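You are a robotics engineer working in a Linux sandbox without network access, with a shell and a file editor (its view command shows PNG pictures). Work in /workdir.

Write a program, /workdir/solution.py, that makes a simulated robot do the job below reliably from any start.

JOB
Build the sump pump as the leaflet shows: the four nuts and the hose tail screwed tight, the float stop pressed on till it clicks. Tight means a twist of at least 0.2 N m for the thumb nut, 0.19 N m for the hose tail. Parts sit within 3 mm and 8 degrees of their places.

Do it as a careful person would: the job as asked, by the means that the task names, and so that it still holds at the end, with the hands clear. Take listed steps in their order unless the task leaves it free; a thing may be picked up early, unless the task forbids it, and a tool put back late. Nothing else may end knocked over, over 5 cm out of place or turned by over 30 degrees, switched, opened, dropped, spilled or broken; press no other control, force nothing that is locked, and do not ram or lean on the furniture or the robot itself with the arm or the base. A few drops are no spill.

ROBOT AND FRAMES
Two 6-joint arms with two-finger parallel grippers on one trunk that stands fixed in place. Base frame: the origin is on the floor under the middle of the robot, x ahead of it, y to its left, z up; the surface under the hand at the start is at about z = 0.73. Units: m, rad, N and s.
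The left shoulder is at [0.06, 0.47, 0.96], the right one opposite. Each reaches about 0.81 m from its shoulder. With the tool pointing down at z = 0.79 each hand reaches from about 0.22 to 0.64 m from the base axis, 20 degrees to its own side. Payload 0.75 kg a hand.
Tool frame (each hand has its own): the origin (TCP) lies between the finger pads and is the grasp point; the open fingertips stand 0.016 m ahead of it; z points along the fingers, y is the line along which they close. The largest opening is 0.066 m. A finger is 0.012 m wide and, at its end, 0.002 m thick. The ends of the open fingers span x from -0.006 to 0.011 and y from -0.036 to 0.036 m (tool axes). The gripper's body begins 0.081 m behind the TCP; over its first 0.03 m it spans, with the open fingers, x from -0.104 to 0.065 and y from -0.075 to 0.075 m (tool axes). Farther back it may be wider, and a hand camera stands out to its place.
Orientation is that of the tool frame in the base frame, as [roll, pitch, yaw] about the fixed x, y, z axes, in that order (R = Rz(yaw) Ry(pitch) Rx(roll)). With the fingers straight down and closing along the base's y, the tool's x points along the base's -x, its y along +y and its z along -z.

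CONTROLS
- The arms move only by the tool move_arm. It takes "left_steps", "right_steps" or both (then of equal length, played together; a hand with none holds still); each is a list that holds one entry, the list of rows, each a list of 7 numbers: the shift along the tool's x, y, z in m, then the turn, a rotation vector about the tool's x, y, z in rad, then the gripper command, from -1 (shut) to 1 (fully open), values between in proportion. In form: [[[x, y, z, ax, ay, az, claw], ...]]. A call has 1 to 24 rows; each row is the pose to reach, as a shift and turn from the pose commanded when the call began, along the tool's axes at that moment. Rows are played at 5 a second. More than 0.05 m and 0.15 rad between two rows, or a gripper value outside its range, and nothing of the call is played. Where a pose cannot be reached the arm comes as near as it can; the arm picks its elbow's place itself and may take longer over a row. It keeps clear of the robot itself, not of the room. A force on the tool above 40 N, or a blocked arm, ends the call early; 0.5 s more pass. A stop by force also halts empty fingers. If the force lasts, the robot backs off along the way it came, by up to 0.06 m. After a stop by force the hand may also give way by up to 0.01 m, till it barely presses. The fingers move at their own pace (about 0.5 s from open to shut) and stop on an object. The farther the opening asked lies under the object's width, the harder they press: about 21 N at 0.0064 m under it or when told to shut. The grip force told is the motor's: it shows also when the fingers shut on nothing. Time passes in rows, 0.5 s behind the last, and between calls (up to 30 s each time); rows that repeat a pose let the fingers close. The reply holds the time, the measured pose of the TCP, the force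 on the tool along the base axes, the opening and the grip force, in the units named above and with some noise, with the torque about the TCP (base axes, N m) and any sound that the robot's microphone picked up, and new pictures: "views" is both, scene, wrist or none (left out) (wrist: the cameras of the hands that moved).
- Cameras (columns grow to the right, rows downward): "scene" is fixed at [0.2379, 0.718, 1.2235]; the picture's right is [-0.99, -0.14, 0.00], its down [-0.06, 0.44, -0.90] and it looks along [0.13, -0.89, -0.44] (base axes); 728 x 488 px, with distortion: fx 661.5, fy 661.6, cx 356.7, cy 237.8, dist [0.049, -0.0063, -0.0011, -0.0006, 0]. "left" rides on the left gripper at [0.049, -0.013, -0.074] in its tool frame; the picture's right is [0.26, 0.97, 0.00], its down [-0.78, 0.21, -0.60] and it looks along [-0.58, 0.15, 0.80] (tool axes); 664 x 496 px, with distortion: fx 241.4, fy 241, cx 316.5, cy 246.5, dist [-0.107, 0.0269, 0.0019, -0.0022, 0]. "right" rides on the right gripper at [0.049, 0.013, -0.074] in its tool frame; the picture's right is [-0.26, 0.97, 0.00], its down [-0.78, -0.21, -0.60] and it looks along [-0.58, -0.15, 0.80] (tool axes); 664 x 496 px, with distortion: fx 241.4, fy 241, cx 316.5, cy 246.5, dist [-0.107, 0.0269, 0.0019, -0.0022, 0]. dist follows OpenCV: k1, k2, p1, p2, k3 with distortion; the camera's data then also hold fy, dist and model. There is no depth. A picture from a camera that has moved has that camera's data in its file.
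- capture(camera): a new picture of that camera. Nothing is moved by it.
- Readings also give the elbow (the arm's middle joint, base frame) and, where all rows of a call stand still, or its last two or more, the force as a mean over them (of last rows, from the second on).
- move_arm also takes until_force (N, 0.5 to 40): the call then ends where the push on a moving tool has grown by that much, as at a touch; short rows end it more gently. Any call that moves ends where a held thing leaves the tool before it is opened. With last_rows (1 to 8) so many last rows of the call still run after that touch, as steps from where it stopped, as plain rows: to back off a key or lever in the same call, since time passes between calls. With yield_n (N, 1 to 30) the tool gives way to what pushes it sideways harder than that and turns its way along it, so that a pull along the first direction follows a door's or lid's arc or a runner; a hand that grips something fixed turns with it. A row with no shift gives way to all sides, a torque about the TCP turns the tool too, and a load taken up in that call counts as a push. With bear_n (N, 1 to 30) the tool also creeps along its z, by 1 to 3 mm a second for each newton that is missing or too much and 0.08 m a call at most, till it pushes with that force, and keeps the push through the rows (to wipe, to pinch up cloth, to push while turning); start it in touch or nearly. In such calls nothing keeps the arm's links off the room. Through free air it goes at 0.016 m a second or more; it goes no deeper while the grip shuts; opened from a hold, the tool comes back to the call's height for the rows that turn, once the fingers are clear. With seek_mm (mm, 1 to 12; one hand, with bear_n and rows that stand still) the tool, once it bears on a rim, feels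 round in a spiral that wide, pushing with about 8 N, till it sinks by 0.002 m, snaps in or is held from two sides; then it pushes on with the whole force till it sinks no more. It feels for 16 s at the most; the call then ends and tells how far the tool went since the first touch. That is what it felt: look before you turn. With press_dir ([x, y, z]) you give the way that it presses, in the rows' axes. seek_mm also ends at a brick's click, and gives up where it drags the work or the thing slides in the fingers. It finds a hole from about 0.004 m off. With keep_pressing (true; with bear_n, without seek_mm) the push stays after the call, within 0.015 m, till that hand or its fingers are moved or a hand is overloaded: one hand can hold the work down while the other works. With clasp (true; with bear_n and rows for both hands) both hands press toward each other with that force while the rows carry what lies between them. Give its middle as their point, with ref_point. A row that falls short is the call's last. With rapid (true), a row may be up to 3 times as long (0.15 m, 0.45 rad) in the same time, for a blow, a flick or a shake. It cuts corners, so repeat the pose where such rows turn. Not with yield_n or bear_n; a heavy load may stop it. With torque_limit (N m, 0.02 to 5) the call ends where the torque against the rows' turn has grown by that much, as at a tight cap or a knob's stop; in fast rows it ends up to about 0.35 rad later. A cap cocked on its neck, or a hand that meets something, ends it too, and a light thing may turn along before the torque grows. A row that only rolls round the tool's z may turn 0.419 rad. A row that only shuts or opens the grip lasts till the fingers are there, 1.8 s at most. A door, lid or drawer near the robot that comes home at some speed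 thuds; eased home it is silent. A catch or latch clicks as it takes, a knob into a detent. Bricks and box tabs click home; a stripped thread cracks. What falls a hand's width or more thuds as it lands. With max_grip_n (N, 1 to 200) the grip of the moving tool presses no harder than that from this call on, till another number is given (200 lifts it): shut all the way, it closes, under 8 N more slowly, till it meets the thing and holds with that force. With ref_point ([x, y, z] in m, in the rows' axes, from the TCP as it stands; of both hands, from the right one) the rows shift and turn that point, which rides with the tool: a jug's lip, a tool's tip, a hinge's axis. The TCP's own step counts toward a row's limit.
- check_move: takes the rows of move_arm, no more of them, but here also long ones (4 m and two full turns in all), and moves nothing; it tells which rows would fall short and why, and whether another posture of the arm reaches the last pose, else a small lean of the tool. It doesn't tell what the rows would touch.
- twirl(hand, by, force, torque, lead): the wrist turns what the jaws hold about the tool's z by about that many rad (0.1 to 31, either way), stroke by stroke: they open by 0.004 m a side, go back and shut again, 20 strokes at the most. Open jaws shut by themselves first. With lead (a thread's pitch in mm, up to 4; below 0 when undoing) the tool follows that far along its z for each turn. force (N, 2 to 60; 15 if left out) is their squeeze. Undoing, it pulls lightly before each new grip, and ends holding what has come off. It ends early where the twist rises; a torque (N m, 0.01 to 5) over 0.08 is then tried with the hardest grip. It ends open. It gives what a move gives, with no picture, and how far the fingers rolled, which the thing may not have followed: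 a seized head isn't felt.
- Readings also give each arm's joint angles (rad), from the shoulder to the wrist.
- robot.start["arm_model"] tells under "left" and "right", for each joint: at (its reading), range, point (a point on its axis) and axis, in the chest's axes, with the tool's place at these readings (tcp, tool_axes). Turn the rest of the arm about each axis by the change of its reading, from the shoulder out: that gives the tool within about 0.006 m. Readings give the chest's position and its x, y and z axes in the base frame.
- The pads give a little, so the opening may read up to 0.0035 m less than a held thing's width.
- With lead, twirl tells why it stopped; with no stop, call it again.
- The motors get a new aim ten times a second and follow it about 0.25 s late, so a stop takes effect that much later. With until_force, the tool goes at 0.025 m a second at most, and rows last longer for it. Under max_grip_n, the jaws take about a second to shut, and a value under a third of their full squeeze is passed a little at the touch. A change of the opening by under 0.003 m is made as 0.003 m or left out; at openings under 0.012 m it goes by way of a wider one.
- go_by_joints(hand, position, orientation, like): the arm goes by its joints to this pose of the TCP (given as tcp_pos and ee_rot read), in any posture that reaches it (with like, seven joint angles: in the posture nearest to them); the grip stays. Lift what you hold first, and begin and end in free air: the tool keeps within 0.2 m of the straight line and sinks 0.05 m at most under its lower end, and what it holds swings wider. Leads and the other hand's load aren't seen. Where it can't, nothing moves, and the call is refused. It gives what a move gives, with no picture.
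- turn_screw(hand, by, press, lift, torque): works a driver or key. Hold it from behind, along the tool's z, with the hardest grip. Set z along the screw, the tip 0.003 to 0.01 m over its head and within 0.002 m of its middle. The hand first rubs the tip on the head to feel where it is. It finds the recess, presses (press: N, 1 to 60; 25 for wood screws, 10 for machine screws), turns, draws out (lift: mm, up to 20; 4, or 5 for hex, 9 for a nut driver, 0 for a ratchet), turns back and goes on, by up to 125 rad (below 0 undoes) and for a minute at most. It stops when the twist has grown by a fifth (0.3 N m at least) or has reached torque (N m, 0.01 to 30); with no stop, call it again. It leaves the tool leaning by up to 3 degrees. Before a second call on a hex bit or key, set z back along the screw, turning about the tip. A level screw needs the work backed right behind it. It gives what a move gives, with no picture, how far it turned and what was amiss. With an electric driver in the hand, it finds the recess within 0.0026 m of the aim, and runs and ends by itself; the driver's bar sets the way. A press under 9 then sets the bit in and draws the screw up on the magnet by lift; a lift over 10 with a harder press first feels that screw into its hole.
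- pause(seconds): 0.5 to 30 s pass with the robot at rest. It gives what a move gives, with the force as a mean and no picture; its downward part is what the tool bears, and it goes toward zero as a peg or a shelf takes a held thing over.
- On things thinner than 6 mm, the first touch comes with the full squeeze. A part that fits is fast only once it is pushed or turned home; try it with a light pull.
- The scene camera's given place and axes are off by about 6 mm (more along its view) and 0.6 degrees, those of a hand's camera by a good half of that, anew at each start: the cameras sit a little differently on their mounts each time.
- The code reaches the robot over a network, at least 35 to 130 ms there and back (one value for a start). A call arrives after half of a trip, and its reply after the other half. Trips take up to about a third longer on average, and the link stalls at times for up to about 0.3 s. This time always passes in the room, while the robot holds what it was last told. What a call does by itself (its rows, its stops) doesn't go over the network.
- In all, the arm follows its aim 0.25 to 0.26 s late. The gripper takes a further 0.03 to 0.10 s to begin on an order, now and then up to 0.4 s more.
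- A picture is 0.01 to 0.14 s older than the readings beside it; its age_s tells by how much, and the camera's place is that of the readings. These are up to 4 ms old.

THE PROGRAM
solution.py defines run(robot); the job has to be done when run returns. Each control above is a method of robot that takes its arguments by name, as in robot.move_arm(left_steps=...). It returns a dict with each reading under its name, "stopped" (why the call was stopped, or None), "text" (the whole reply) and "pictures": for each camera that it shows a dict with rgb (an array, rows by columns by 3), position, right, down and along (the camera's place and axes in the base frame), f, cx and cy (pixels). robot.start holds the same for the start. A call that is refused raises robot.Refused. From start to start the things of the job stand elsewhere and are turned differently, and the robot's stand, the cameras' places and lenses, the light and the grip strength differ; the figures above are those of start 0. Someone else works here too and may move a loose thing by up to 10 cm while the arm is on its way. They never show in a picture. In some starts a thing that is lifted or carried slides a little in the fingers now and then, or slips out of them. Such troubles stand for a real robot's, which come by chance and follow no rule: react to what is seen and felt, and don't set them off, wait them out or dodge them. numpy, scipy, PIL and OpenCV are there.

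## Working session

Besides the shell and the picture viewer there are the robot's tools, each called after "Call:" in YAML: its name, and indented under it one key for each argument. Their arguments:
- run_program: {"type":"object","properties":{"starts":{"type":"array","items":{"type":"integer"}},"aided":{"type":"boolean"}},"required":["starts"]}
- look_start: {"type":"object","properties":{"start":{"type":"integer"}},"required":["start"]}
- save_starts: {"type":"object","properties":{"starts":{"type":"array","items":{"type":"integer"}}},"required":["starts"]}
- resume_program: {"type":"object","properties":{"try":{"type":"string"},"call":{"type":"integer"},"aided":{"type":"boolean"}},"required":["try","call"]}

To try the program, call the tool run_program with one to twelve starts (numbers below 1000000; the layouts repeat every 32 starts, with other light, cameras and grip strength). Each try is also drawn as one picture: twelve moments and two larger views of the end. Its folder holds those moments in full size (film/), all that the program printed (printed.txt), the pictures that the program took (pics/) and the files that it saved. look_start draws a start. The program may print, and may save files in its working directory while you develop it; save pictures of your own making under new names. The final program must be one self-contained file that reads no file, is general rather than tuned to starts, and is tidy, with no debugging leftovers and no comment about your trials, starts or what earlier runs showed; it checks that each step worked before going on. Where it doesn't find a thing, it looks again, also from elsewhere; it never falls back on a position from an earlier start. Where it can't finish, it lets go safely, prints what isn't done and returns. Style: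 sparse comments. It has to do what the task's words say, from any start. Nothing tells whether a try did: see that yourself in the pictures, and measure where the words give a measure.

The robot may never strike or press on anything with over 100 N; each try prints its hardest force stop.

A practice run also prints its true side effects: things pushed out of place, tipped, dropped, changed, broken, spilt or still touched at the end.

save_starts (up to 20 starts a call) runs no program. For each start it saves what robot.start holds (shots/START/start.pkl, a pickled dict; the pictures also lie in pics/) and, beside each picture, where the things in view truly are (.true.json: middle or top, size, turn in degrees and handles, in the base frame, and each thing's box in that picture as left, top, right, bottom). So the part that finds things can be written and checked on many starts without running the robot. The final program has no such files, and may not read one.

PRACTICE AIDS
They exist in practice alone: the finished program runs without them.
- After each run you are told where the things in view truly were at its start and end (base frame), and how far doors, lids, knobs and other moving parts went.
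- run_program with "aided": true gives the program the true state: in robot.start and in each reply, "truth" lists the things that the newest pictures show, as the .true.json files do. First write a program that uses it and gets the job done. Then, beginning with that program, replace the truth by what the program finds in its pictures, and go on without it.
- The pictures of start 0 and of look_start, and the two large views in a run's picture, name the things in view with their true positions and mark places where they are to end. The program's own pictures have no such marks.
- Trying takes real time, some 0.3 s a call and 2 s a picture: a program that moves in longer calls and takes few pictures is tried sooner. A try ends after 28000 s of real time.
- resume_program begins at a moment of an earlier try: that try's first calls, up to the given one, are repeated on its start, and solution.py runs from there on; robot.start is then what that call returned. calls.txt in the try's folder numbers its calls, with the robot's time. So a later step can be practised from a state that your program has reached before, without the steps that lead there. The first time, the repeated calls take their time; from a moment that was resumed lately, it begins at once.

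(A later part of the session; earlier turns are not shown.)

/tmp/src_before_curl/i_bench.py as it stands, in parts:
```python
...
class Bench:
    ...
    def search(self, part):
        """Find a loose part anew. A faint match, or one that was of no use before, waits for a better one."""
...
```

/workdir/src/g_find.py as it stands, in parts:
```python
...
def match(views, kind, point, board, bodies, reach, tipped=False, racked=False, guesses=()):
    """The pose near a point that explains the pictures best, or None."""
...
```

```bash
cd /workdir; cat src/j_handling.py
```

```text
# ---------------------------------------------------------------- taking and setting down

SPINS = np.array([pose(rot(Z * a * DEG)) for a in range(0, 360, 15)])
PADS = TIP - Z * 0.005
RELAY_TOLL = 1.5
LANDMARKS = FOOT.shape.points(24)[0]
Stance = collections.namedtuple('Stance', 'cost arm T tool width opening')
Move = collections.namedtuple('Move', 'cost take put direct')


def twins(kind, T, flipped=False):
    """The poses in which a part looks and fits as it does in this one."""
    if not kind.round:
        return T[None]
    if T[2, 2] < 0.99:
        T = T @ pose(rot(Z * np.arctan2(T[2, 1], T[2, 0])))
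    ends = [T] + [T @ turn(Y * np.pi, kind.shape.middle)] * bool(flipped and kind.two_way and T[2, 2] < 0.7)
    return np.concatenate([end @ SPINS for end in ends])


def headroom(T, kind):
    """How far a part has to be lifted for the journey."""
    return max(0.045, CRUISE - skin_balls(kind.shape, T)[:, 2].min())


class Handler(Bench):
    """Takes parts and sets them down."""

    def __init__(self, robot):
        super().__init__(robot)
        self.failures, self.dice, self.doubted = 0, np.random.default_rng(1), None

    def spots(self, part, avoid, anyhow=False):
        """Free places on the board, away from some points: for each the part's equal poses there, and a toll.

        Anyhow, a held part is laid down just as it lies in the fingers.
        """
        kind = part.kind
        free = (beyond(self.board, GRID) < 0.012).astype(np.uint8)
        for shape, T in self.bodies(part) + self.racks:
            cv2.fillConvexPoly(free, cv2.convexHull(cells(apply(T, shape.skin()))[:, ::-1].copy()), 0)
        free[tuple(cells(avoid[avoid[:, 2] < BOARD + kind.height + 0.02]).T)] = 0
        room = cv2.distanceTransform(free, cv2.DIST_L2, 5) * PITCH_XY
        ways = [(S[:3, :3], SPINS[:1], 0) for S in SPINS[::2]]
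        if kind.round:
            ways = [(np.eye(3), SPINS[::2], 2 * (kind is SHAFT))]
            if kind is SHAFT or (part.T[2, 2] < 0.7 and kind not in (WASHER, SEAL)):
                ways += [(S[:3, :3] @ rot(Y * np.pi / 2), SPINS[::12], 1) for S in SPINS[::3]]
        if anyhow:
            ways = [(S[:3, :3] @ DOWN @ part.held[:3, :3], SPINS[:1], 0) for S in SPINS[::4]]
        for x, y in itertools.product(np.arange(-0.135, 0.136, 0.03), np.arange(-0.36, 0.361, 0.03)):
            for R, spins, toll in ways:
                T = resting(kind, R, apply(self.board, (x, y, 0)), BOARD + 0.007 * anyhow)
                least = room[tuple(cells(apply(T, kind.shape.skin()[::3])).T)].min()
                if least > 0.012:
                    yield T @ spins, toll + 20 * max(0, 0.035 - least)

    def stance(self, part, grasp, poses, strains, rise, taking, things):
        """The best of these ways for the hand to stand at a part, or None."""
        arm, hold, width, _ = grasp
        best, things = None, things + [(part.kind.shape, None)]
        for k in np.argsort(strains):
            if not strains[k] < (best.cost if best else np.inf):
                break
            tool, things[-1] = poses[k] @ hold, (part.kind.shape, poses[k])
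            for extra, toll in ((0.014, 0), (0.008, 0.3)) if taking else ((0.007, 0),):
                opening = min(width + extra, OPEN)
                balls = moved(tool, hand_balls(int(opening / MM)))
                balls[:, 3] += np.clip(0.08 * (np.linalg.norm(balls[:, :3] - apply(tool, TIP), axis=1) - opening / 2), 0, 0.006)
                room = 0.004
                for height in (0, 0.01, 0.025, (0.025 + rise) / 2, rise):
                    if room > -0.004:
                        room = clearance(balls + (0, 0, height, 0), things if taking else things[:-1], room)
                cost = strains[k] + toll + 250 * (0.004 - room) + 3000 * max(0, -0.001 - room) * (not part.arm)
                if room > -0.003 and (best is None or cost < best.cost):
                    best = Stance(cost, arm, poses[k], tool, width, opening)
                if room == 0.004:
                    break
        return best

    def plan(self, part, goal, rise, spots=(), ignored=()):
        """The first move on the cheapest way to a goal, straight or by one of the spots; None if there is none.

        Costs begin as what the joints alone allow, and the room for the hand is checked only where it matters.
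        """
        kind, things = part.kind, self.things(part, *ignored)
        grasps = [(arm, *grasp) for arm in self.arms for grasp in kind.grasps]
        grasps += [(part.arm, inv(part.held), part.arm.width, 0)] if part.arm else []
        stops = [twins(kind, part.T, True), twins(kind, part.T if goal is None else goal)] + [s for s, _ in spots]
        rises = [headroom(part.T, kind), rise] + [headroom(s[0], kind) for s, _ in spots]
        sizes = [len(s) for s in stops]
        poses, ends = np.concatenate(stops), np.cumsum([0] + sizes)
        lifts = np.repeat([shift(Z * h) for h in rises], sizes, 0)
        strains = self.dice.random((len(grasps), len(poses))) * 0.4 * min(self.failures, 3)
        for row, grasp in zip(strains, grasps):
            tools, spare = poses @ grasp[1], not (part.arm and grasp is grasps[-1])
            row += np.maximum(*(strain(grasp[0].shoulder, T, spare) for T in (tools, lifts @ tools)))
            row += np.where(tools[:, 2, 2] < -0.1, 2 * abs(tools[:, 2, 1]), np.inf)
            row[ends[1]:ends[2]] += np.inf if goal is None else self.blindness(tools[ends[1]:ends[2]], rise, (kind.shape, grasp[1]))
        costs = np.minimum.reduceat(strains, ends[:-1], 1)
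        base, known, unknown = np.array([[g[3]] for g in grasps]), {}, np.ones(costs.shape, bool)
        if part.arm:
            costs[:, 0], costs[-1, 0], unknown[:, 0], known[len(grasps) - 1, 0] = np.inf, 0, False, None
        tolls = np.array([np.inf, 0] + [RELAY_TOLL * (1 + part.relays) + toll for _, toll in spots])
        hope = np.array([12 + 3 * (1 - s[0, 2, 2]) + 5 * norm(s[0, :3, 3] - self.foot.T[:3, 3]) for s in stops])
        hope += np.inf if part.relays > 2 and goal is not None else 0
        while True:
            guess = costs + (len(known) / 150) ** 2 * unknown
            there, on = base + guess + guess[:, :1], (base + guess + guess[:, 1:2])[:len(grasps) - bool(part.arm)]
            rest = np.where(np.arange(len(stops)) == 1, 0, np.minimum(on.min(0), hope))
            total = there.min(0) + rest + tolls
            stop = total.argmin()
            if total[stop] == np.inf or (goal is not None and costs[:, 1].min() == np.inf):
                return None
            first, second = there[:, stop].argmin(), on[:, stop].argmin()
            needed = [(first, 0), (first, stop)] + [(second, 1), (second, stop)] * bool(stop > 1 and rest[stop] < hope[stop])
            g, s = next((key for key in needed if key not in known), (None, None))
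            if g is None:
                return Move(total[stop], known[first, 0], known[first, stop], stop == 1)
            known[g, s] = self.stance(part, grasps[g], stops[s], strains[g, ends[s]:ends[s + 1]], rises[s],
                                      s != 1 and not (part.arm and g == len(grasps) - 1), things)
            costs[g, s], unknown[g, s] = known[g, s].cost if known[g, s] else np.inf, False

    def blindness(self, tools, rise, load=None):
        """A cost for tool poses from which the camera sees little of the pump past the fingers and their load."""
        P = (apply(self.foot.T, LANDMARKS) - Z * rise / 2 - tools[:, None, :3, 3]) @ tools[:, :3, :3]
        shown = ahead(P)
        if load:
            shape, hold = load
            shown[shown] = ~shape.hides(apply(hold, EYE), apply(hold, P[shown]))
        return np.interp(shown.mean(1), (0, 0.05, 0.18, 0.32), (8, 3, 0.7, 0))

    def bring(self, part, goal, rise, avoid=Z[None]):
        """Get a part into a hand that can put it at the goal, and return the stance there.

        With no goal the part is set down on a free spot.
        """
        for _ in range(12):
            if not part.arm and (part.lost or part.unsure) and not self.search(part):
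                raise Trouble(f'the {part.kind.name} was not found')
            aim, part.T = None if part.unsure else goal, part.T if part.arm else self.grounded(part)
            move, spots = self.plan(part, aim, rise), []
            if move is None or move.cost > RELAY_TOLL + 0.6:
                spots = list(self.spots(part, avoid))
                move = self.plan(part, aim, rise, spots)
            if move is None and part.arm:
                move = self.plan(part, None, rise, list(self.spots(part, avoid, anyhow=True)))
            show(part, move)  #D
            if goal is not None and not part.arm:
                wish = move or self.plan(part, aim, rise, spots, self.loose())
                if wish and self.unblock(part, wish.take, (-0.001, 0.002, -1)[self.failures % 3] if move else 0.002):
                    continue
            if move is None:
                part.unsure = not part.arm
                raise Trouble(f'no way was found to move the {part.kind.name}')
            if not part.arm:
                self.take(part, move.take)
            elif move.direct:
                return move.put
            else:
                self.set_down(part, move.put)
                if goal is None:
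                    return None
        raise Trouble(f'the {part.kind.name} could not be brought to its place')

    def grounded(self, part):
        """A resting part's pose, raised where it seems to have sunk into the board or the table."""
        low = min(apply(part.T, part.kind.shape.skin()), key=lambda p: p[2])
        floor = BOARD if low[2] > BOARD - 0.006 and beyond(self.board, low) < 0 else TABLE
        return lifted(part.T, max(0, floor - low[2]))

    def unblock(self, part, stance, room):
        """Move away a loose neighbour that leaves the hand less than this room at a part; False if there is none."""
        balls = np.vstack([moved(lifted(stance.tool, h), hand_balls(int(stance.opening / MM))) for h in (0, 0.015, 0.04)])
        for other in self.loose():
            if other is not part and clearance(balls, [other.body]) < room:
                self.bring(other, None, 0, balls[:, :3] - np.outer(balls[:, 3], Z))
                return True
        return False

    def seize(self, part, stance):
        arm, kind, rise = stance.arm, part.kind, headroom(part.T, part.kind)
        part.T, hold = stance.T, inv(stance.T) @ stance.tool
        lean = 0.02 if part.T[2, 2] > 0.995 else 0.07
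        self.visit(arm, lifted(stance.tool, rise), stance.opening)
        for height, side, reach in ((0.022, 0.005, 0.014), (0, 0.001, 0.004)):
            cov = doubt(sigmas(side, min(side, 0.003), lean, lean * (2 - 1.9 * kind.round)))
            guesses = [part.T @ turn(lean * S[:3, 0], kind.shape.middle) for S in SPINS[::6] if lean > 0.05]
            found = self.see(arm.picture(), part, part.T, cov, reach, guesses=guesses)
            if not found.good:
                part.unsure = True
                raise Trouble(f'the {kind.name} is not where it was')
            part.T, part.score = found.T, found.score
            x = gap(stance.T, found.T)
            if norm(x[:3]) > 0.015 or norm(x[3:]) > 0.2:
                raise Trouble(f'the {kind.name} has been moved')
            if not arm.settle(lifted(part.T @ hold, height), TIP, *((0.001, 2) if height else (0.0006, 3))) and not height:
                self.release(arm, stance.opening)
                raise Trouble(f'something is in the way of the fingers at the {kind.name}')
        if apply(stance.tool, TIP)[2] < BOARD + 0.002 and kind in (WASHER, SEAL):
            arm.go(lifted(arm.T, -0.003), pace=0.002, touching=True)
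        log('at', gap(part.T @ hold, arm.T)[:3] / MM)  #D
        arm.clasp(0)
        log('grip', arm.width / MM, stance.width / MM, arm.reply[arm.name + '_grip_force'])  #D
        if abs(arm.width + 0.001 - stance.width) > 0.003:
            part.unsure = True
            self.release(arm, stance.opening)
            raise Trouble(f'the fingers missed the {kind.name}')
        part.arm, part.width, part.shape, arm.load = arm, arm.width, kind.shape, part
        held = inv(arm.T) @ part.T
        part.held = part.taken = shift(-Y * apply(held @ hold, TIP)) @ held

    def take(self, part, stance):
        self.doubted = part.middle
        self.seize(part, stance)
        self.doubted = None
        self.lift(stance.arm)
        self.see_load(stance.arm, stance.arm.picture(), 0.0012)

    def lift(self, arm):
        """Go straight up until the hand and its load are free to travel."""
        balls, obstacles = moved(arm.T, arm.balls()), self.obstacles()
        height = next((h for h in np.arange(0, 0.13, 0.005) if clearance(balls + (0, 0, h, 0), obstacles) > 0.012), 0.13)
        if height:
            arm.rise(height + 0.002)

    def see_load(self, arm, view, spread=0.0007):
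        """Fit the held part; where it has slid or swung between the pads, find it there."""
        part = arm.load
        T, in_pads, droop = arm.T @ part.held, shift(-PADS) @ part.held, 0.1 if part.kind is SEAL else 0.025
        swings = [X * a for a in (-0.24, -0.16, -0.08, 0.08, 0.16, 0.24) if part.kind is SEAL]
        found = self.see(view.bare() if part.kind in (WASHER, BUSH) else view, part, T,
                         doubt([spread] * 3 + [droop, 0.04, 0.025], in_pads),
                         guesses=[arm.T @ turn(v, PADS) @ part.held for v in swings])
        if found.score < max(SEEN + 0.05, part.score - 0.12) and found.count > 15:
            swings += [Y * a * DEG for a in range(-84, 90, 12) if a]
            wide = self.see(view, part, T, doubt([0.007, 0.0012, 0.007, 2 * droop, 0.5, 0.1], in_pads), 0.016, None,
                            [arm.T @ part.taken] + [arm.T @ turn(v, PADS) @ part.held for v in swings], arm.T[:3, [0, 2]].T)
            between = apply(inv(wide.T) @ arm.T, PADS + np.outer(np.linspace(-0.5, 0.5, 15) * arm.width, Y))
            if wide.score > found.score + 0.06 and part.kind.shape.distance(between).min() < 0.007:
                found = wide
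        if found.count > 15 and found.score < SEEN - 0.07:
            part.T, part.unsure = T, True
            raise Trouble(f'the {part.kind.name} is not seen in the fingers')
        part.T, part.held, part.unsure = found.T, inv(arm.T) @ found.T, False
        part.score = max(found.score, part.score - 0.04)

    def release(self, arm, opening):
        part = arm.load
        arm.go(arm.T, touching=True)
        if part:
            part.T, part.arm, part.held, arm.load = arm.T @ part.held, None, None, None
        arm.clasp(opening)
        arm.rise(0.02, pace=0.004)
        self.lift(arm)

    def lower(self, arm, goal, floor, stride, lag=0.0045):
        """Lower the load to a height over the goal; False if it is held up on the way."""
        aim = arm.height(goal)
        while aim > floor:
            aim = max(aim - stride, floor)
            arm.go(arm.over(goal, aim), pace=0.002, touching=True)
            log('  lower', aim / MM, gap(goal, arm.T @ arm.load.held)[:3] / MM, arm.reply[arm.name + '_wrist_force'])  #D
            if arm.height(goal) > aim + lag:
                return False
        return True

    def set_down(self, part, stance):
        arm = stance.arm
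        self.visit(arm, arm.over(stance.T, CRUISE - BOARD))
        if not part.unsure:
            self.see_load(arm, arm.picture())
        arm.settle(arm.over(stance.T, 0.03 if part.unsure else 0.009), within=0.0015, tries=2)
        self.lower(arm, stance.T, -0.02 if part.unsure else -0.009, 0.004)
        self.release(arm, stance.opening)
        found = self.see(arm.picture(), part, stance.T, doubt(sigmas(0.003, 0.002, 0.03, 0.05 - 0.048 * part.kind.round)), 0.008)
        part.T, part.unsure = found.T if found.good else stance.T, not found.good or found.T[2, 2] < 0.99
        part.relays += 1

    def recover(self):
        """After trouble: note what has left the fingers, get into free air, and look round where a grasp failed."""
        for arm in self.arms:
            part = arm.load
            if part and part.kind is WASHER and 0.001 < arm.width < 0.4 * part.width:
                # It has flipped and is pinched by its faces.
                part.held, part.width, part.unsure = pose(rot(X * np.pi / 2), part.held[:3, 3]), arm.width, True
            if part and arm.width < 0.4 * part.width:
                part.T, part.arm, part.held, part.lost, arm.load = arm.T @ part.held, None, None, True, None
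            if not arm.load and arm.opening < arm.width - 0.002:
                arm.clasp(arm.width + 0.007)
            self.lift(arm)
        point, self.doubted = self.doubted, None
        if point is not None:
            self.review(point)
```

```bash
cd /workdir; cat src/f_parts.py; cat src/c_vision.py
```

```text
# ---------------------------------------------------------------- the pump's parts

TABLE, BOARD, PLATE = 0.730, 0.742, 0.754
BOARD_HALF = np.array([0.16, 0.4])
STUDS = [(47, 47), (-47, 47), (-47, -47), (47, -47)]
ROD, OUTLET = (-98, 0), (88, 0)
TILTS = (0, 5, -5, 12, -12, 24, -24, 36, -36, 48, -48, 60, -60, 75, -75, 90, -90, 110, -110, 135, -135)


def foot_shape():
    s = Shape().block((-5, 0), (120, 68), -12, -2.1).block((-5, 0), (114, 62), -12, 0)
    s.frame((-5, 0), (119.85, 67.85), -2.15, 0.6)
    s.frame((0, -56), (30.2, 6.1), 0.1).frame((90, -34), (18.1, 6.1), 0.1)
    s.tube(24.6, 0, 17.2, 4.4).ring(24.6, 17.2).ring(4.4, 17.2)
    for at in STUDS:
        s.drum(7.8, 0, 17.2, at=at).drum(2.7, 17.2, 59.5, at=at, ends=(0, 0)).ring(2, 60.7, at)
    s.drum(9, 0, 7, at=ROD).drum(4, 7, 82, at=ROD, ends=(0, 0.5)).drum(2.8, 82, 92, at=ROD, ends=(0, 1))
    return s


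def add_lugs(s, radius, height, bore, half, rib):
    for at in STUDS:
        yaw = heading(at)
        R = rot(Z * yaw)
        s.drum(radius, 0, height, bore, at, ends=(0.4, 1)).block((R @ (46, 0, 0))[:2], (14, half), 0, rib, yaw)
        for y, (z, w) in itertools.product((half, -half), ((0.5, 0.4), (rib, 1))):
            s.line(R @ (37, y, z), R @ (57, y, z), w)
    return s


def casing_shape():
    s = Shape().tube(36, 0, 23.6, 30).tube(36, 0, 19.1, 24.8).tube(36, 0, 3, 14.8).wall(36, 0, 23.6).ring(36, 1, w=0.4)
    s.ring(36, 23.6).ring(29.9, 23.6).ring(24.8, 19.1).ring(14.8, 3).ring(29.9, 19.1, w=0.4).ring(24.8, 3, w=0.4)
    s.tube(18, 0, 33, 10.3, OUTLET).wall(18, 0, 33, OUTLET).drum(15.8, 33, 43.7, 10.3, OUTLET, ends=(0, 1))
    s.block((53, 0), (19, 11.8), 0, 15.3)
    for y, z in itertools.product((11.8, -11.8), (1, 15.3)):
        s.line((36, y, z), (72, y, z), 0.5)
    return add_lugs(s, 8.9, 23.9, 3.4, 4, 20.9)


def motor_shape():
    s = Shape().drum(35.8, 0, 6, ends=(0.4, 0.7)).drum(28.9, 6, 62, ends=(1, 0)).drum(28.9, 62, 73.6, ends=(1, 0.7))
    return add_lugs(s.tube(25, 0, 77.9).ring(25, 77.9, w=0.7).ring(9, 78), 10.8, 5.8, 3.5, 8.2, 5.8)


def grip(width, z, at=(0, 0), azimuth=0, cost=0.0):
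    """Where the fingertips take a part: they close along its y, turned by the azimuth (mm, degrees)."""
    return pose(rot(Z * azimuth * DEG), np.array([*at, z]) * MM), width * MM, cost


class Kind:
    """A sort of part. Its origin is the middle of its underside; a round one may be turned about its z at will."""

    def __init__(self, name, paint, shape, grips, round=True, number=1, rack=None, two_way=False):
        self.name, self.paint, self.shape, self.round, self.number = name, paint, shape, round, number
        low, high = shape.bounds()
        self.height, self.radius = high[2], abs(np.r_[low[:2], high[:2]]).max()
        shape.middle, shape.paint = Z * self.height / 2, paint
        self.lying = max(np.arange(90, 115) * DEG, key=lambda a: ((shape.skin() - shape.middle) @ rot(Y * a)[2]).min())
        self.grips, self.rack, self.two_way = grips, rack, two_way
        self.racked = rack and Group([(shape, np.eye(4)), (rack[1], np.eye(4))])

    def shown(self, held):
        """The share of its edges that the hand's camera sees in front of the fingers; 0 if it is too near."""
        eye = apply(inv(held), EYE)
        P, _, weight, _ = self.shape.outline(eye, 0.006)
        seen = ahead(apply(held, P)) & ~self.shape.hides(eye, P)
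        return weight @ seen / weight.sum() * (self.shape.distance(eye[None])[0] > 0.035)

    def grasps(self):
        """Poses of the tool on the part, each with the width between the fingers and a cost."""
        grasps = []
        for (G, width, cost), tilt in itertools.product(self.grips, TILTS if self.round else TILTS[:11]):
            deeper = np.interp(abs(tilt), (48, 75), (0, 0.003))
            tool = G @ pose(rot(Y * tilt * DEG) @ DOWN) @ shift(Z * deeper - TIP)
            shown = 1 if self.round else self.shown(inv(tool))
            balls = moved(tool, hand_balls(round(width / MM) + 2))
            if shown > 0.15 and clearance(balls, [(self.shape, np.eye(4))]) > 0:
                grasps.append((tool, width, cost + abs(tilt) / 40 + 2 * max(0, 1 - shown / 0.3)))
        return grasps


class Part:
    """held: its pose in a hand; place: its pose on the foot, once fitted; unsure: it has to be looked at again."""

    def __init__(self, kind, T):
        self.kind, self.T, self.shape = kind, T, kind.shape
        self.arm = self.held = self.taken = self.place = None
        self.unsure = self.lost = False
        self.score = self.width = self.relays = 0
        self.sightings, self.goal = [], None

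    @property
    def body(self):
        return self.kind.shape, self.T

    @property
    def middle(self):
        return apply(self.T, self.kind.shape.middle)

    def near(self, T):
        x = gap(T, self.T)
        return norm(x[:3]) < 0.006 and angle(T[:3, 2], self.T[:3, 2]) < 0.15 and (self.kind.round or abs(x[5]) < 0.1)


FOOT = Kind('pump foot', GREY, foot_shape(), [grip(52.6, 7, azimuth=a) for a in range(0, 360, 30)], round=False)
SHAFT = Kind('ceramic shaft', GREY | WOOD | GLARE, Shape().drum(4, 0, 74, ends=(0.5, 0.5)), [grip(8, 52)], two_way=True,
             rack=(0.0002, Shape().drum(10.7, 0, 11.3, ends=(0.5, 0.5))))
SCREEN = Kind('inlet screen', GREY, Shape().drum(28.9, 0, 17, 27.1, ends=(0.5, 1)), [grip(57.8, 7)], two_way=True)
BUSH = Kind('thrust bush', YELLOW | GLARE, Shape().drum(8.22, 0, 9, 5.3, ends=(0.5, 1)), [grip(16.8, 3.5)], two_way=True)
CASING = Kind('pump casing', BLUE, casing_shape(),
              [grip(8, 10, np.multiply(at, 0.7), heading(at) / DEG) for at in STUDS]
              + [grip(11.2, 11, at, a + flip, 0.2) for at, a in (((0, 30.4), 0), ((0, -30.4), 0), ((-30.4, 0), 90))
                 for flip in (0, 180)]
              + [grip(17.8, 13, at, heading(at) / DEG + a, 0.2) for at in STUDS for a in (0, 25, -25, 50, -50)]
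              + [grip(36, 22, OUTLET, a, 0.4) for a in (0, 30, -30, 60, -60)], round=False)
IMPELLER = Kind('impeller', GREY, Shape().tube(21.9, 0, 9).ring(21.9, 1.5).drum(12.4, 14.4, 42.3, ends=(1, 0.7))
                .tube(11.15, 0, 44, 4.2).ring(11.15, 44, w=0.7).ring(4.2, 44),
                [grip(24.8, 28), grip(24.8, 35, cost=0.3)])
SEAL = Kind('casing seal', RED, Shape().tube(29.3, 1.6, 3.4, 24.5).tube(27.8, 0, 5, 26)
            .ring(26.9, 2.5, cord=2.65).ring(26.9, 2.5, cord=-2.65), [grip(5, 1, (0, 27)), grip(5, 1, (0, -27))], two_way=True,
            rack=(0.010, Shape().block((0, 17), (28, 5), -10, 0).block((0, -17), (28, 5), -10, 0)))
MOTOR = Kind('pump motor', DARK, motor_shape(), [grip(57.8, 48, azimuth=a) for a in range(0, 360, 15)], round=False)
WASHER = Kind('stud washer', GREY, Shape().tube(8.8, 0, 2, 3.45).ring(8.8, 2).ring(3.5, 2, w=0.7).ring(8.8, 0, w=0.3),
              [grip(17.8, -3), grip(17.8, 0.3, cost=0.5)], number=4, two_way=True, rack=(0.008, Shape().tube(5.5, -8, 0).tube(2.7, 0, 4)))
NUT = Kind('thumb nut', YELLOW | GLARE, Shape().drum(12.65, 4, 14, 3.2, ends=(0.7, 1)).drum(7, 0, 4, 3.2, ends=(1, 0)), [grip(25.5, 7)], number=4)
VALVE = Kind('check valve', RED, Shape().tube(9.7, 0, 3).ring(10, 1.1).drum(4.85, 3, 33.9, ends=(0, 0.7)),
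             [grip(9.6, 26)])
TAIL = Kind('hose tail', GREY, Shape().drum(20.6, 0, 16.6, ends=(0.7, 1)).tube(10.5, 16.6, 22)
            .tube(11.25, 22, 48, 7.8).wall(12.1, 22, 44, w=0.6).ring(11.25, 48).ring(7.8, 48),
            [grip(41, 7), grip(22.6, 30, cost=0.5)])
FLOAT = Kind('switch float', YELLOW, Shape().drum(21, 4.5, 31, ends=(0.7, 0.7)).tube(16, 0, 36.2, 4.6)
             .ring(16, 36.2).ring(6.35, 36.2).ring(16, 0).ring(6.35, 0),
             [grip(42, 17), grip(42, 26, cost=0.3)])
STOP = Kind('float stop', GREEN, Shape().drum(8.9, 0, 13.6, ends=(0.7, 0.5)).tube(7, 0, 15.8).ring(7, 15.8, w=0.7).ring(3.3, 0),
            [grip(17.8, 6)])


# ---------------------------------------------------------------- pictures

WOOD, BLUE, GREEN, RED, YELLOW, GLARE, GREY, DARK = (1 << k for k in range(8))


def chroma(rgb):
    """Logarithms of red over green, of green and of blue over green."""
    tone = np.log(rgb + np.float32(4))
    return tone - tone[..., 1:2] * np.float32([1, 0, 1])


def paints(rgb, wood):
    """The colour classes of pixels, one bit each, judged against the wood as that camera shows it."""
    red, light, blue = np.moveaxis(chroma(rgb) - wood, -1, 0)
    grey = (abs(red + 0.18) < 0.13) & (abs(blue - 0.27) < 0.17)
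    classes = ((abs(red) < 0.1) & (abs(blue) < 0.12), (blue > 0.48) & (red < -0.25), (red < -0.42) & (blue < 0.4),
               red > 0.33, (blue < -0.2) & (abs(red) < 0.3), (light > 0.45) & (red < -0.09) & (blue < 0.22), grey,
               grey & (light < -0.45))
    return sum(c.astype(np.uint8) << k for k, c in enumerate(classes))


def edge_field(rgb):
    """Edges as complex numbers: their size is up to 1, their angle twice that of the edge's normal."""
    tone = np.log(rgb + np.float32(30))
    tone = 2 * tone - tone.mean(-1, keepdims=True)
    gx, gy = (cv2.Sobel(tone, -1, *d, scale=1 / 8) for d in ((1, 0), (0, 1)))
    field = (gx * gx - gy * gy).mean(-1) + 2j * (gx * gy).mean(-1)
    return field / (cv2.dilate(abs(field), np.ones((3, 3))) + 0.022 ** 2)


class View:
    """A picture, the pose of its camera and, for each pixel, how far it sees before it meets the hand."""

    def __init__(self, pic, T=None):
        self.tone = cv2.GaussianBlur(np.asarray(pic['rgb']).astype(np.uint16) * 64, (0, 0), 0.6)
        self.rgb = np.asarray(pic['rgb'])  #D
        self.number = pic.get('number')  #D
        self.f = np.array([pic['f'], pic.get('fy', pic['f'])])
        self.c = np.array([pic['cx'], pic['cy']])
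        self.dist = np.array(pic.get('dist', [0.0] * 5), float)
        u, _, v = np.linalg.svd(np.array([pic['right'], pic['down'], pic['along']], float).T)
        self.T = pose(u @ v, pic['position']) if T is None else T
        self.size = np.array(self.tone.shape[1::-1])
        self.free = np.full(self.tone.shape[:2], 9.0, np.float16)

    def paint(self):
        bits = paints(self.tone / np.float32(64), self.arm.wood)
        return bits | np.roll(bits, 1, 0) | np.roll(bits, -1, 0) | np.roll(bits, 1, 1) | np.roll(bits, -1, 1)

    def field(self):
        return ndimage.gaussian_filter(edge_field(self.tone / np.float32(64)), 0.9) * (self.free > 1)

    def bare(self):
        """The same picture with nothing set aside for the hand."""
        view = copy.copy(self)
        view.free = np.full_like(self.free, 9)
        return view

    def pick(self, image, uv):
        k = np.clip(uv + 0.5, 0, self.size - 1).astype(int)
        return image[k[..., 1], k[..., 0]]

    def lens(self, Q):
        z = np.maximum(Q[..., 2], 1e-4)
        x, y = np.clip(Q[..., 0] / z, -4, 4), np.clip(Q[..., 1] / z, -4, 4)
        k1, k2, p1, p2 = self.dist[:4]
        r2 = x * x + y * y
        s = 1 + r2 * (k1 + k2 * r2)
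        return np.stack([x * s + 2 * p1 * x * y + p2 * (r2 + 2 * x * x),
                         y * s + 2 * p2 * x * y + p1 * (r2 + 2 * y * y)], -1) * self.f + self.c

    def project(self, P):
        return self.lens(apply(inv(self.T), P))

    def rays(self, uv):
        K = np.array([[self.f[0], 0, self.c[0]], [0, self.f[1], self.c[1]], [0, 0, 1]])
        n = cv2.undistortPointsIter(np.asarray(uv, float).reshape(-1, 1, 2), K, self.dist, None, None, (3, 30, 1e-6))
        return unit(np.c_[n[:, 0], np.ones(len(n))]) @ self.T[:3, :3].T

    def at_height(self, uv, z):
        r, eye = self.rays(uv), self.T[:3, 3]
        return eye + r * (z - eye[2]) / np.minimum(r[:, 2:], -1e-3)

    def shows(self, uv, margin=3, depth=1.0):
        inside = ((uv >= margin) & (uv < self.size - 1 - margin)).all(-1)
        return inside & (self.pick(self.free, uv) > depth)

    def sees(self, P, bodies=()):
        """Which points show in the picture, hidden neither by the hand nor by the bodies."""
        Q = apply(inv(self.T), P)
        ok = self.shows(self.lens(Q), 3, Q[:, 2]) & (Q[:, 2] > 0.01)
        for shape, T in bodies:
            ok[ok] = ~shape.hides(apply(inv(T), self.T[:3, 3]), apply(inv(T), P[ok]))
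        return ok

    def colours(self, uv):
        flat = np.asarray(uv, np.float32).reshape(-1, 2)
        grid = np.resize(flat, (len(flat) // 512 + 1, 512, 2))
        out = cv2.remap(self.tone, grid, None, cv2.INTER_LINEAR, borderMode=cv2.BORDER_REPLICATE)
        return out.reshape(-1, 3)[:len(flat)].reshape(*np.shape(uv)[:-1], 3) / np.float32(64)


class Outline:
    """The visible edge points of a shape at a pose, and how they move across themselves as the pose changes."""

    def __init__(self, view, shape, T, others=(), spacing=3.0):
        C = inv(view.T) @ T
        eye = inv(C)[:3, 3]
        P, tangent, weight, bend = shape.outline(eye, spacing * norm(eye - shape.middle) / view.f[0])
        ok = view.sees(apply(T, P), [(shape, T), *others])
        self.index = np.flatnonzero(ok)  #D
        self.P, self.weight, self.Q = P[ok], weight[ok], apply(C, P[ok])
        self.uv = view.lens(self.Q)
        self.slope = slope = np.stack([view.lens(self.Q + 1e-5 * a) - self.uv for a in C[:3, :3].T], -1) / 1e-5
        _, cell, crowd = np.unique(self.uv // min(spacing, 4) @ [1, 1000], return_inverse=True, return_counts=True)
        self.weight *= np.minimum(1, 1.7 / crowd[cell])
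        along = np.einsum('nij,nj->ni', slope, tangent[ok])
        self.along = unit(along)
        self.normal = self.along[:, ::-1] * [1, -1]
        g = np.einsum('ni,nij->nj', self.normal, slope)
        # Blur draws a curved edge toward its inner side.
        curvature = (g * bend[ok]).sum(1) / ((along ** 2).sum(1) + 1e-9)
        self.uv += self.normal * np.clip(2.5 * curvature, -1.3, 1.3)[:, None]
        self.J = np.c_[g, np.cross(self.P, g)]


class Edges(Outline):
    """An outline with the picture's edge strength across each of its points."""

    def __init__(self, view, shape, T, reach, others=()):
        super().__init__(view, shape, T, others)
        self.d = np.arange(-reach, reach + 0.1, 0.5)
        across = np.r_[self.d[0] - [1, 0.5], self.d, self.d[-1] + [0.5, 1]]
        grid = (self.uv[:, None, None] + across[:, None, None] * self.normal[:, None, None]
                + np.array([-2.0, -1, 0, 1, 2])[:, None] * self.along[:, None, None])
        tone = view.colours(grid).mean(2) + 45
        tone /= tone.mean(1, keepdims=True)
        change = (tone[:, 4:] - tone[:, :-4] + 2 * (tone[:, 3:-1] - tone[:, 1:-3])) / 4
        grey = change.mean(-1)
        S = np.sqrt(grey ** 2 + 4 * ((change - grey[..., None]) ** 2).mean(-1))
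        S *= view.shows(grid[:, 2:-2, 2], 1, self.Q[:, 2:])
        lo, mid, hi = S[:, :-2], S[:, 1:-1], S[:, 2:]
        contrast = mid / tone[:, 3:-3].mean(-1)
        self.peak = ((mid > lo) & (mid >= hi) & (lo > 0) & (hi > 0)) * contrast ** 2 / (contrast ** 2 + 0.03 ** 2)
        self.peak *= np.sqrt(mid / (ndimage.maximum_filter1d(S, 13, axis=1)[:, 1:-1] + 1e-9))
        self.where = self.d[1:-1] + 0.25 * (hi - lo) / np.maximum(2 * mid - lo - hi, 1e-9) * (self.peak > 0)

    def match(self, expected, spread):
        """Where each point's edge probably lies, and how sure that is."""
        p = self.peak * np.exp(-0.5 * ((self.where - expected[:, None]) / spread) ** 2)
        s = p.sum(1)
        return (p * self.where).sum(1) / (s + 1e-9), s / (s + 0.15)

    def support(self, tolerance=0.8):
        if not len(self.P):
            return np.zeros(0)
        return (self.peak * np.exp(-0.5 * (self.where / tolerance) ** 2)).max(1)


class Fit:
    """A pose found in pictures: score is the mean support of its edges, count their number, cov its covariance."""

    def __init__(self, T, score, count, cov):
        self.T, self.score, self.count, self.cov = T, score, count, cov
        self.p, self.axis = T[:3, 3], T[:3, 2]


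def fit(views, shape, T, sigma, spreads=(4, 2, 1), prior=None, others=()):
    """Lay a shape on the pictures' edges. sigma (six values or a covariance): how far it may stray from the prior."""
    prior = T if prior is None else prior
    sigma = np.asarray(sigma, float)
    info = np.diag(sigma ** -2.0) if sigma.ndim == 1 else np.linalg.inv(sigma)
    H = info
    for spread in spreads:
        edges = [e for e in (Edges(v, shape, T, int(2.5 * spread + 2), others) for v in views) if len(e.P)]
        if not edges:
            break
        x, off = np.zeros(6), gap(prior, T)
        for s in spread * np.array([1, 1, 0.85, 0.7, 0.6]):
            H, b = info.copy(), -info @ off
            for e in edges:
                d, sure = e.match(e.J @ x, s)
                w = e.weight * sure / (1 + s * s)
                H += e.J.T @ (e.J * w[:, None])
                b += e.J.T @ (w * d)
            x = np.linalg.solve(H, b)
        T = T @ step(x)
    edges = [Edges(v, shape, T, 4, others) for v in views]
    count = sum(e.weight.sum() for e in edges)
    return Fit(T, sum(e.weight @ e.support() for e in edges) / (count + 4), count, np.linalg.inv(H))
```

```bash
cd /workdir; cat > dev/picks.py <<'E'
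import sys,re,glob
for R in sys.argv[1:]:
    for run in sorted(glob.glob(f'/workdir/runs/{R}_start*')):
        try: L=[l.rstrip() for l in open(run+'/log.txt')]
        except Exception: continue
        for i,l in enumerate(L):
            m=re.match(r'\[(\d+)\]\s+grip (\S+) (17\.80?) (\S+)',l)
            if not m: continue
            pre=[x for x in L[max(0,i-8):i] if 'see' in x and 'washer' in x]
            plan=[x for x in L[max(0,i-14):i] if 'PLAN' in x]
            if not pre: continue
            at=L[i-1].split('at')[-1]
            post=[x for x in L[i+1:i+5] if 'washer' in x]
            e=lambda x: re.search(r'err (.*)',x)[1] if 'err' in x else x[:60]
            g=re.search(r'take (\S+) \S+ at (\[.*?\]) grasp (\S+)',plan[-1]) if plan else None
            tr=[x for x in L[i+1:i+14] if 'TROUBLE' in x]
            print(run.split('/')[-1][:3],run.split('start')[-1],m[1],'w',m[2],'F',m[4],(g[1][0],g[2].split(',')[-1],g[3]) if g else '', 'at',at,'|',e(pre[-1]),'|',e(post[0]) if post else '', '|', tr[0][:60] if tr else '')
E
python3 dev/picks.py 046 | sed 's/, /,/g' | cut -c1-200
```

```text
046 129 376 w 16.90 F 20.80 ('r','750.4]','24') at  [-0.6,0.7,-0.7] | -8.5,-0.1,2.7 tilt 0.4/0 | -7.8,-0.5,2.4 tilt 2.0/3 | 
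046 129 409 w 16.90 F 21.20 ('l','750.7]','5') at  [-0.2,-0.3,0.2] | -10.7,-1.5,3.4 tilt 0.5/0 | -10.4,-2.0,1.6 tilt 0.4/4 | 
046 129 440 w 2.20 F 21.30 ('l','750.9]','12') at  [0.,-0.5,-0.4] | -9.6,-2.0,2.1 tilt 0.9/0 | [444] TROUBLE the fingers missed the stud washer | [444] TROUBLE the fingers missed the stud washer
046 129 525 w 16.90 F 21.00 ('l','750.7]','12') at  [0.4,-0.2,0.1] | -8.2,-0.9,2.0 tilt 0.1/0 | -8.1,-1.1,0.2 tilt 1.7/3 | 
046 129 719 w 0.00 F 16.50 ('r','757.9]','48') at  [-0.4,0.2,-0.6] | -91.6,-54.4,-47.7 tilt 46.8/0 | [723] TROUBLE the fingers missed the stud washer | [723] TROUBLE the fingers missed the stud washer
046 129 865 w 0.00 F 16.30 ('r','760.]','60') at  [0.2,0.9,0.2] | -91.1,-54.1,-40.9 tilt 55.8/0 | [869] TROUBLE the fingers missed the stud washer | [869] TROUBLE the fingers missed the stud washer
046 129 950 w 0.00 F 16.60 ('r','762.1]','75') at  [0.,-0.1,-0.4] | -97.1,-38.1,-43.1 tilt 130.1/0 | [954] TROUBLE the fingers missed the stud washer | [954] TROUBLE the fingers missed the stud washer
046 129 1026 w 0.00 F 16.90 ('r','758.6]','48') at  [-0.7,0.6,-0.1] | -95.1,-37.7,-43.2 tilt 45.0/0 | [1030] TROUBLE the fingers missed the stud washer | [1030] TROUBLE the fingers missed the stud was
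046 129 1115 w 0.00 F 15.80 ('r','762.3]','75') at  [-3.4,1.2,0.2] | -97.5,-35.5,-43.3 tilt 130.7/0 | [1119] TROUBLE the fingers missed the stud washer | [1119] TROUBLE the fingers missed the stud was
046 130 382 w 0.00 F 25.00 ('r','750.3]','24') at  [-0.2,0.1,-1.] | -1.4,7.3,2.3 tilt 0.2/0 | [386] TROUBLE the fingers missed the stud washer | [386] TROUBLE the fingers missed the stud washer
046 130 413 w 16.70 F 32.00 ('r','751.1]','24') at  [-0.6,-0.,-0.6] | -1.6,6.9,2.7 tilt 0.1/0 | -1.0,6.6,1.5 tilt 0.7/0 | 
046 130 461 w 16.70 F 32.20 ('l','750.4]','12') at  [-0.4,0.5,-0.4] | -2.2,7.9,0.8 tilt 0.2/0 | -2.7,6.9,-0.3 tilt 0.2/2 | 
046 130 515 w 16.70 F 32.30 ('l','750.6]','36') at  [-0.1,0.4,0.1] | -2.0,7.7,1.9 tilt 0.2/0 | -2.1,7.0,1.3 tilt 1.9/4 | 
046 130 545 w 16.50 F 32.10 ('l','750.6]','36') at  [-0.3,-0.1,0.7] | -1.5,7.9,2.3 tilt 0.1/0 | -1.7,7.5,0.3 tilt 0.4/4 | 
046 132 359 w 16.80 F 33.70 ('l','751.]','0') at  [-0.2,-0.,-0.1] | -2.6,-4.3,3.5 tilt 0.7/0 | -2.0,-4.9,1.7 tilt 1.2/3 | 
046 132 392 w 16.50 F 32.60 ('r','836.]','48') at  [0.2,-0.6,0.2] | -2.4,-4.7,1.0 tilt 1.9/3 | [401] inspect stud washer 0.74 | [393] TROUBLE the right arm: stopped in row 4 (right hand): 
046 132 409 w 16.50 F 33.40 ('r','843.2]','36') at  [0.1,-0.1,0.2] | -2.2,-6.2,2.1 tilt 0.3/1 | -3.5,-9.6,8.7 tilt 3.0/4 | [412] TROUBLE the right arm: stopped in row 4 (right hand): 
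046 132 439 w 16.50 F 32.60 ('r','843.8]','36') at  [1.7,-0.5,0.7] | -2.4,-5.3,2.1 tilt 1.3/3 | -3.3,-5.5,2.0 tilt 5.1/6 | [446] TROUBLE the pump was not seen well
046 132 476 w 16.50 F 33.20 ('l','750.9]','5') at  [1.2,-0.1,0.9] | -2.0,-4.6,3.4 tilt 0.6/0 | -1.0,-5.1,1.9 tilt 1.2/5 | 
046 132 505 w 0.00 F 23.30 ('l','750.1]','5') at  [0.4,-0.,-0.3] | -2.2,-4.7,2.6 tilt 0.7/0 | [509] TROUBLE the fingers missed the stud washer | [509] TROUBLE the fingers missed the stud washer
046 132 527 w 16.50 F 32.40 ('l','750.5]','12') at  [-0.1,0.3,0.2] | -0.7,-4.5,1.7 tilt 0.2/0 | [534] inspect stud washer 0.74 | [528] TROUBLE the left arm: stopped in row 3 (left hand): th
046 132 545 w 16.50 F 32.90 ('l','751.5]','5') at  [-0.1,-0.1,-0.1] | -1.6,-4.2,2.3 tilt 0.3/0 | -1.3,-5.2,1.4 tilt 0.5/2 | 
046 132 591 w 16.50 F 32.80 ('l','748.3]','12') at  [0.1,-0.2,0.] | -0.9,-4.1,0.1 tilt 6.5/0 | -1.0,-3.2,-0.5 tilt 5.9/0 | 
046 133 378 w 16.50 F 32.80 ('r','750.3]','0') at  [0.3,-0.1,-0.1] | -1.3,-1.7,1.0 tilt 0.2/0 | -1.5,-2.1,-0.7 tilt 0.2/2 | 
046 133 408 w 16.50 F 32.80 ('r','750.7]','12') at  [0.1,-0.6,-0.1] | -1.6,-1.8,1.2 tilt 0.2/0 | -0.7,-1.6,0.2 tilt 0.9/0 | 
046 133 438 w 16.30 F 32.80 ('r','750.8]','5') at  [-0.1,-0.5,1.1] | -1.6,-2.1,1.4 tilt 0.2/0 | -1.4,-2.7,-0.6 tilt 1.0/4 | 
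046 133 471 w 16.70 F 33.10 ('r','750.6]','24') at  [-0.5,0.7,-0.1] | -1.7,-1.9,0.9 tilt 0.3/0 | -1.1,-1.5,-0.1 tilt 2.5/5 | 
046 140 425 w 16.30 F 32.50 ('l','750.6]','0') at  [0.3,0.5,0.1] | -6.2,3.8,2.6 tilt 0.6/0 | -4.8,3.8,1.1 tilt 2.3/2 | 
046 140 460 w 16.70 F 33.30 ('r','835.3]','48') at  [-0.4,-1.,0.2] | -5.0,3.2,0.3 tilt 2.2/4 | -5.0,2.9,0.3 tilt 4.0/5 | 
046 140 489 w 16.30 F 33.10 ('l','750.4]','5') at  [-0.4,-0.2,-0.4] | -6.0,4.0,1.2 tilt 0.7/0 | -5.0,4.0,-1.0 tilt 0.7/5 | 
046 140 519 w 1.90 F 32.70 ('l','750.6]','24') at  [-0.2,-0.1,-0.2] | -4.3,2.9,0.7 tilt 0.1/0 | [523] TROUBLE the fingers missed the stud washer | [523] TROUBLE the fingers missed the stud washer
046 140 598 w 16.30 F 32.90 ('l','750.3]','24') at  [-0.6,-0.4,1.3] | -6.2,3.6,-0.1 tilt 0.2/0 | -5.8,2.2,-0.8 tilt 1.9/5 | 
046 140 700 w 0.00 F 26.40 ('r','760.8]','36') at  [-0.9,-2.8,-2.2] | -90.3,-45.1,-44.9 tilt 55.5/0 | [704] TROUBLE the fingers missed the stud washer | [704] TROUBLE the fingers missed the stud washe
046 142 402 w 16.40 F 30.90 ('r','750.5]','24') at  [0.,-0.4,0.7] | -6.1,-1.6,0.4 tilt 0.3/0 | -5.7,-1.3,-0.7 tilt 1.5/4 | 
046 142 432 w 16.60 F 30.60 ('l','750.5]','24') at  [-0.4,-0.2,0.1] | -5.3,-1.1,0.1 tilt 0.1/0 | -3.5,-1.5,-0.2 tilt 1.5/5 | 
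046 142 465 w 16.40 F 31.20 ('l','750.3]','48') at  [-0.5,-1.2,0.7] | -4.5,0.1,0.0 tilt 0.4/0 | -3.5,-0.5,-3.0 tilt 1.5/1 | [484] TROUBLE the left arm: stopped in row 23 (left hand): t
046 142 503 w 16.40 F 30.80 ('r','750.6]','36') at  [0.3,0.,-0.3] | -5.7,-1.5,0.1 tilt 0.0/0 | [514] inspect stud washer 0.67 | [504] TROUBLE the right arm: stopped in row 4 (right hand): 
046 142 524 w 0.00 F 23.80 ('l','747.6]','48') at  [-0.2,-0.8,0.7] | -4.5,0.6,1.4 tilt 43.9/44 | [528] TROUBLE the fingers missed the stud washer | [528] TROUBLE the fingers missed the stud washer
046 142 549 w 16.80 F 30.90 ('l','742.]','0') at  [-1.4,-0.1,0.6] | -4.5,-1.6,-0.6 tilt 0.1/0 | -4.2,-1.1,-0.3 tilt 2.7/2 | 
046 142 574 w 16.60 F 31.60 ('r','742.4]','12') at  [-1.3,-0.7,-0.1] | -5.9,0.2,-0.2 tilt 0.1/0 | -5.4,-0.9,-0.4 tilt 0.7/1 | 
046 143 490 w 0.00 F 19.10 ('r','750.4]','24') at  [0.,1.1,-0.6] | 5.1,-2.1,0.4 tilt 0.2/0 | [494] TROUBLE the fingers missed the stud washer | [494] TROUBLE the fingers missed the stud washer
046 143 526 w 0.00 F 19.80 ('r','751.6]','24') at  [-0.2,1.1,-0.] | 4.9,-2.5,1.3 tilt 0.1/0 | [530] TROUBLE the fingers missed the stud washer | [530] TROUBLE the fingers missed the stud washer
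046 143 569 w 16.40 F 25.00 ('r','747.8]','24') at  [-2.4,-1.4,-2.1] | 4.4,-3.5,2.0 tilt 0.5/0 | 4.9,-2.3,-0.3 tilt 2.3/2 | 
046 143 603 w 16.80 F 24.70 ('l','750.6]','12') at  [-0.8,0.,0.1] | 3.2,-2.4,2.4 tilt 1.2/0 | 4.5,-3.3,0.9 tilt 1.5/2 | 
046 143 635 w 0.00 F 19.20 ('l','750.6]','36') at  [0.4,-0.4,-0.8] | 4.5,-2.9,2.8 tilt 0.1/0 | [639] TROUBLE the fingers missed the stud washer | [639] TROUBLE the fingers missed the stud washer
046 143 666 w 2.10 F 25.10 ('l','750.5]','36') at  [-0.2,0.2,-0.3] | 3.6,-2.7,2.6 tilt 0.1/0 | [670] TROUBLE the fingers missed the stud washer | [670] TROUBLE the fingers missed the stud washer
046 143 701 w 0.00 F 19.70 ('l','747.7]','36') at  [-0.3,1.1,-1.4] | 3.3,-1.1,3.3 tilt 0.2/0 | [705] TROUBLE the fingers missed the stud washer | [705] TROUBLE the fingers missed the stud washer
046 151 420 w 16.30 F 31.10 ('l','750.7]','36') at  [0.9,-0.8,0.8] | -2.6,-0.3,2.0 tilt 0.8/0 | -3.2,0.9,1.2 tilt 2.3/4 | 
046 151 457 w 16.60 F 31.40 ('r','750.7]','48') at  [-1.3,-0.4,-0.2] | -2.4,1.2,2.8 tilt 0.3/0 | -5.2,-0.8,-1.7 tilt 0.7/90 | [459] TROUBLE the stud washer is not seen in the fingers
046 152 402 w 16.70 F 32.60 ('l','750.9]','0') at  [0.6,-0.1,1.8] | -5.8,0.3,3.7 tilt 0.9/0 | -5.7,0.2,1.8 tilt 0.6/2 | 
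046 152 439 w 16.50 F 33.10 ('r','834.9]','48') at  [-0.5,-0.6,-0.2] | -3.3,0.4,1.7 tilt 1.0/4 | -4.6,0.5,0.5 tilt 1.9/4 | 
046 152 467 w 16.50 F 32.80 ('l','750.7]','5') at  [-0.3,0.5,-0.3] | -5.9,0.5,2.5 tilt 1.1/0 | -6.1,0.6,0.8 tilt 1.8/2 | 
046 152 493 w 16.50 F 33.20 ('l','751.]','12') at  [-0.4,0.1,0.1] | -3.1,-0.9,1.5 tilt 0.1/0 | -4.1,-0.6,-0.7 tilt 0.2/2 | 
046 152 524 w 0.00 F 26.20 ('l','750.3]','24') at  [-0.1,-0.2,0.7] | -3.6,-0.5,2.4 tilt 0.1/0 | [528] TROUBLE the fingers missed the stud washer | [528] TROUBLE the fingers missed the stud washer
046 152 548 w 16.50 F 33.40 ('l','751.8]','24') at  [0.3,0.2,2.2] | -3.7,-0.2,2.9 tilt 0.0/0 | -4.0,-0.3,0.1 tilt 0.1/6 | 
046 159 462 w 16.70 F 30.70 ('r','750.3]','24') at  [0.2,-0.3,0.6] | 6.7,-3.8,0.9 tilt 0.3/0 | 6.4,-2.8,0.6 tilt 0.4/1 | 
046 159 511 w 16.50 F 30.60 ('l','750.7]','24') at  [-0.3,-0.5,-0.1] | 4.1,-4.8,2.4 tilt 1.2/0 | 4.3,-6.0,0.8 tilt 2.9/5 | 
046 159 542 w 0.00 F 21.10 ('l','750.8]','48') at  [-0.4,-0.9,0.] | 4.7,-5.0,3.2 tilt 1.3/0 | [546] TROUBLE the fingers missed the stud washer | [546] TROUBLE the fingers missed the stud washer
046 159 571 w 16.70 F 30.90 ('l','750.4]','48') at  [-0.,-0.5,0.1] | 4.6,-4.4,2.3 tilt 0.9/0 | 4.4,-4.8,2.2 tilt 0.8/0 | 
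046 159 604 w 0.00 F 23.90 ('l','747.8]','36') at  [-1.5,0.4,-1.4] | 4.2,-4.9,3.8 tilt 0.2/0 | [608] TROUBLE the fingers missed the stud washer | [608] TROUBLE the fingers missed the stud washer
046 159 632 w 0.00 F 24.10 ('l','747.4]','36') at  [-1.3,1.3,-2.2] | 4.5,-4.6,3.2 tilt 0.3/0 | [636] TROUBLE the fingers missed the stud washer | [636] TROUBLE the fingers missed the stud washer
046 159 666 w 0.00 F 24.60 ('r','747.1]','36') at  [-0.6,3.3,-1.4] | 5.6,-4.7,1.9 tilt 0.3/0 | [670] TROUBLE the fingers missed the stud washer | [670] TROUBLE the fingers missed the stud washer
046 159 700 w 0.00 F 23.30 ('l','748.5]','36') at  [-1.7,1.6,-0.9] | 3.0,-3.5,3.7 tilt 0.7/0 | [704] TROUBLE the fingers missed the stud washer | [704] TROUBLE the fingers missed the stud washer
046 159 735 w 0.00 F 23.20 ('r','747.5]','36') at  [-2.,-0.8,-1.5] | 4.6,-5.3,1.0 tilt 0.6/0 | [739] TROUBLE the fingers missed the stud washer | [739] TROUBLE the fingers missed the stud washer
046 177 425 w 16.60 F 32.50 ('l','750.3]','12') at  [0.6,-0.3,0.6] | -0.2,0.4,-0.1 tilt 0.1/0 | 0.2,0.9,-1.5 tilt 0.7/5 | 
046 177 459 w 16.60 F 32.80 ('r','750.1]','36') at  [0.6,-0.9,1.4] | -0.8,0.4,0.2 tilt 0.9/0 | -0.6,0.7,-0.6 tilt 2.0/4 | 
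046 177 492 w 0.00 F 25.70 ('l','750.6]','36') at  [0.3,-0.1,-0.3] | -0.9,1.6,-0.1 tilt 0.4/0 | [496] TROUBLE the fingers missed the stud washer | [496] TROUBLE the fingers missed the stud washer
046 177 514 w 16.60 F 32.90 ('l','750.5]','36') at  [-0.5,-0.2,-0.1] | -1.3,-0.6,1.0 tilt 0.1/0 | -1.4,-0.9,-0.4 tilt 0.7/1 | 
046 177 550 w 0.00 F 25.50 ('l','750.3]','36') at  [-1.,-0.1,-0.9] | -1.5,0.8,-0.4 tilt 0.4/0 | [554] TROUBLE the fingers missed the stud washer | [554] TROUBLE the fingers missed the stud washer
046 177 847 w 0.00 F 25.10 ('r','806.7]','48') at  [-0.,-0.5,1.8] | 9.3,55.5,4.5 tilt 61.3/0 | [851] TROUBLE the fingers missed the stud washer | [851] TROUBLE the fingers missed the stud washer
046 177 939 w 0.00 F 25.40 ('r','761.2]','36') at  [0.3,1.6,-1.1] | 16.5,62.0,-39.9 tilt 56.0/0 | [943] TROUBLE the fingers missed the stud washer | [943] TROUBLE the fingers missed the stud washer
046 177 1027 w 0.00 F 25.50 ('r','761.7]','48') at  [-0.5,-0.7,-0.6] | 18.0,33.8,-48.7 tilt 64.6/68 | [1031] TROUBLE the fingers missed the stud washer | [1031] TROUBLE the fingers missed the stud was
```

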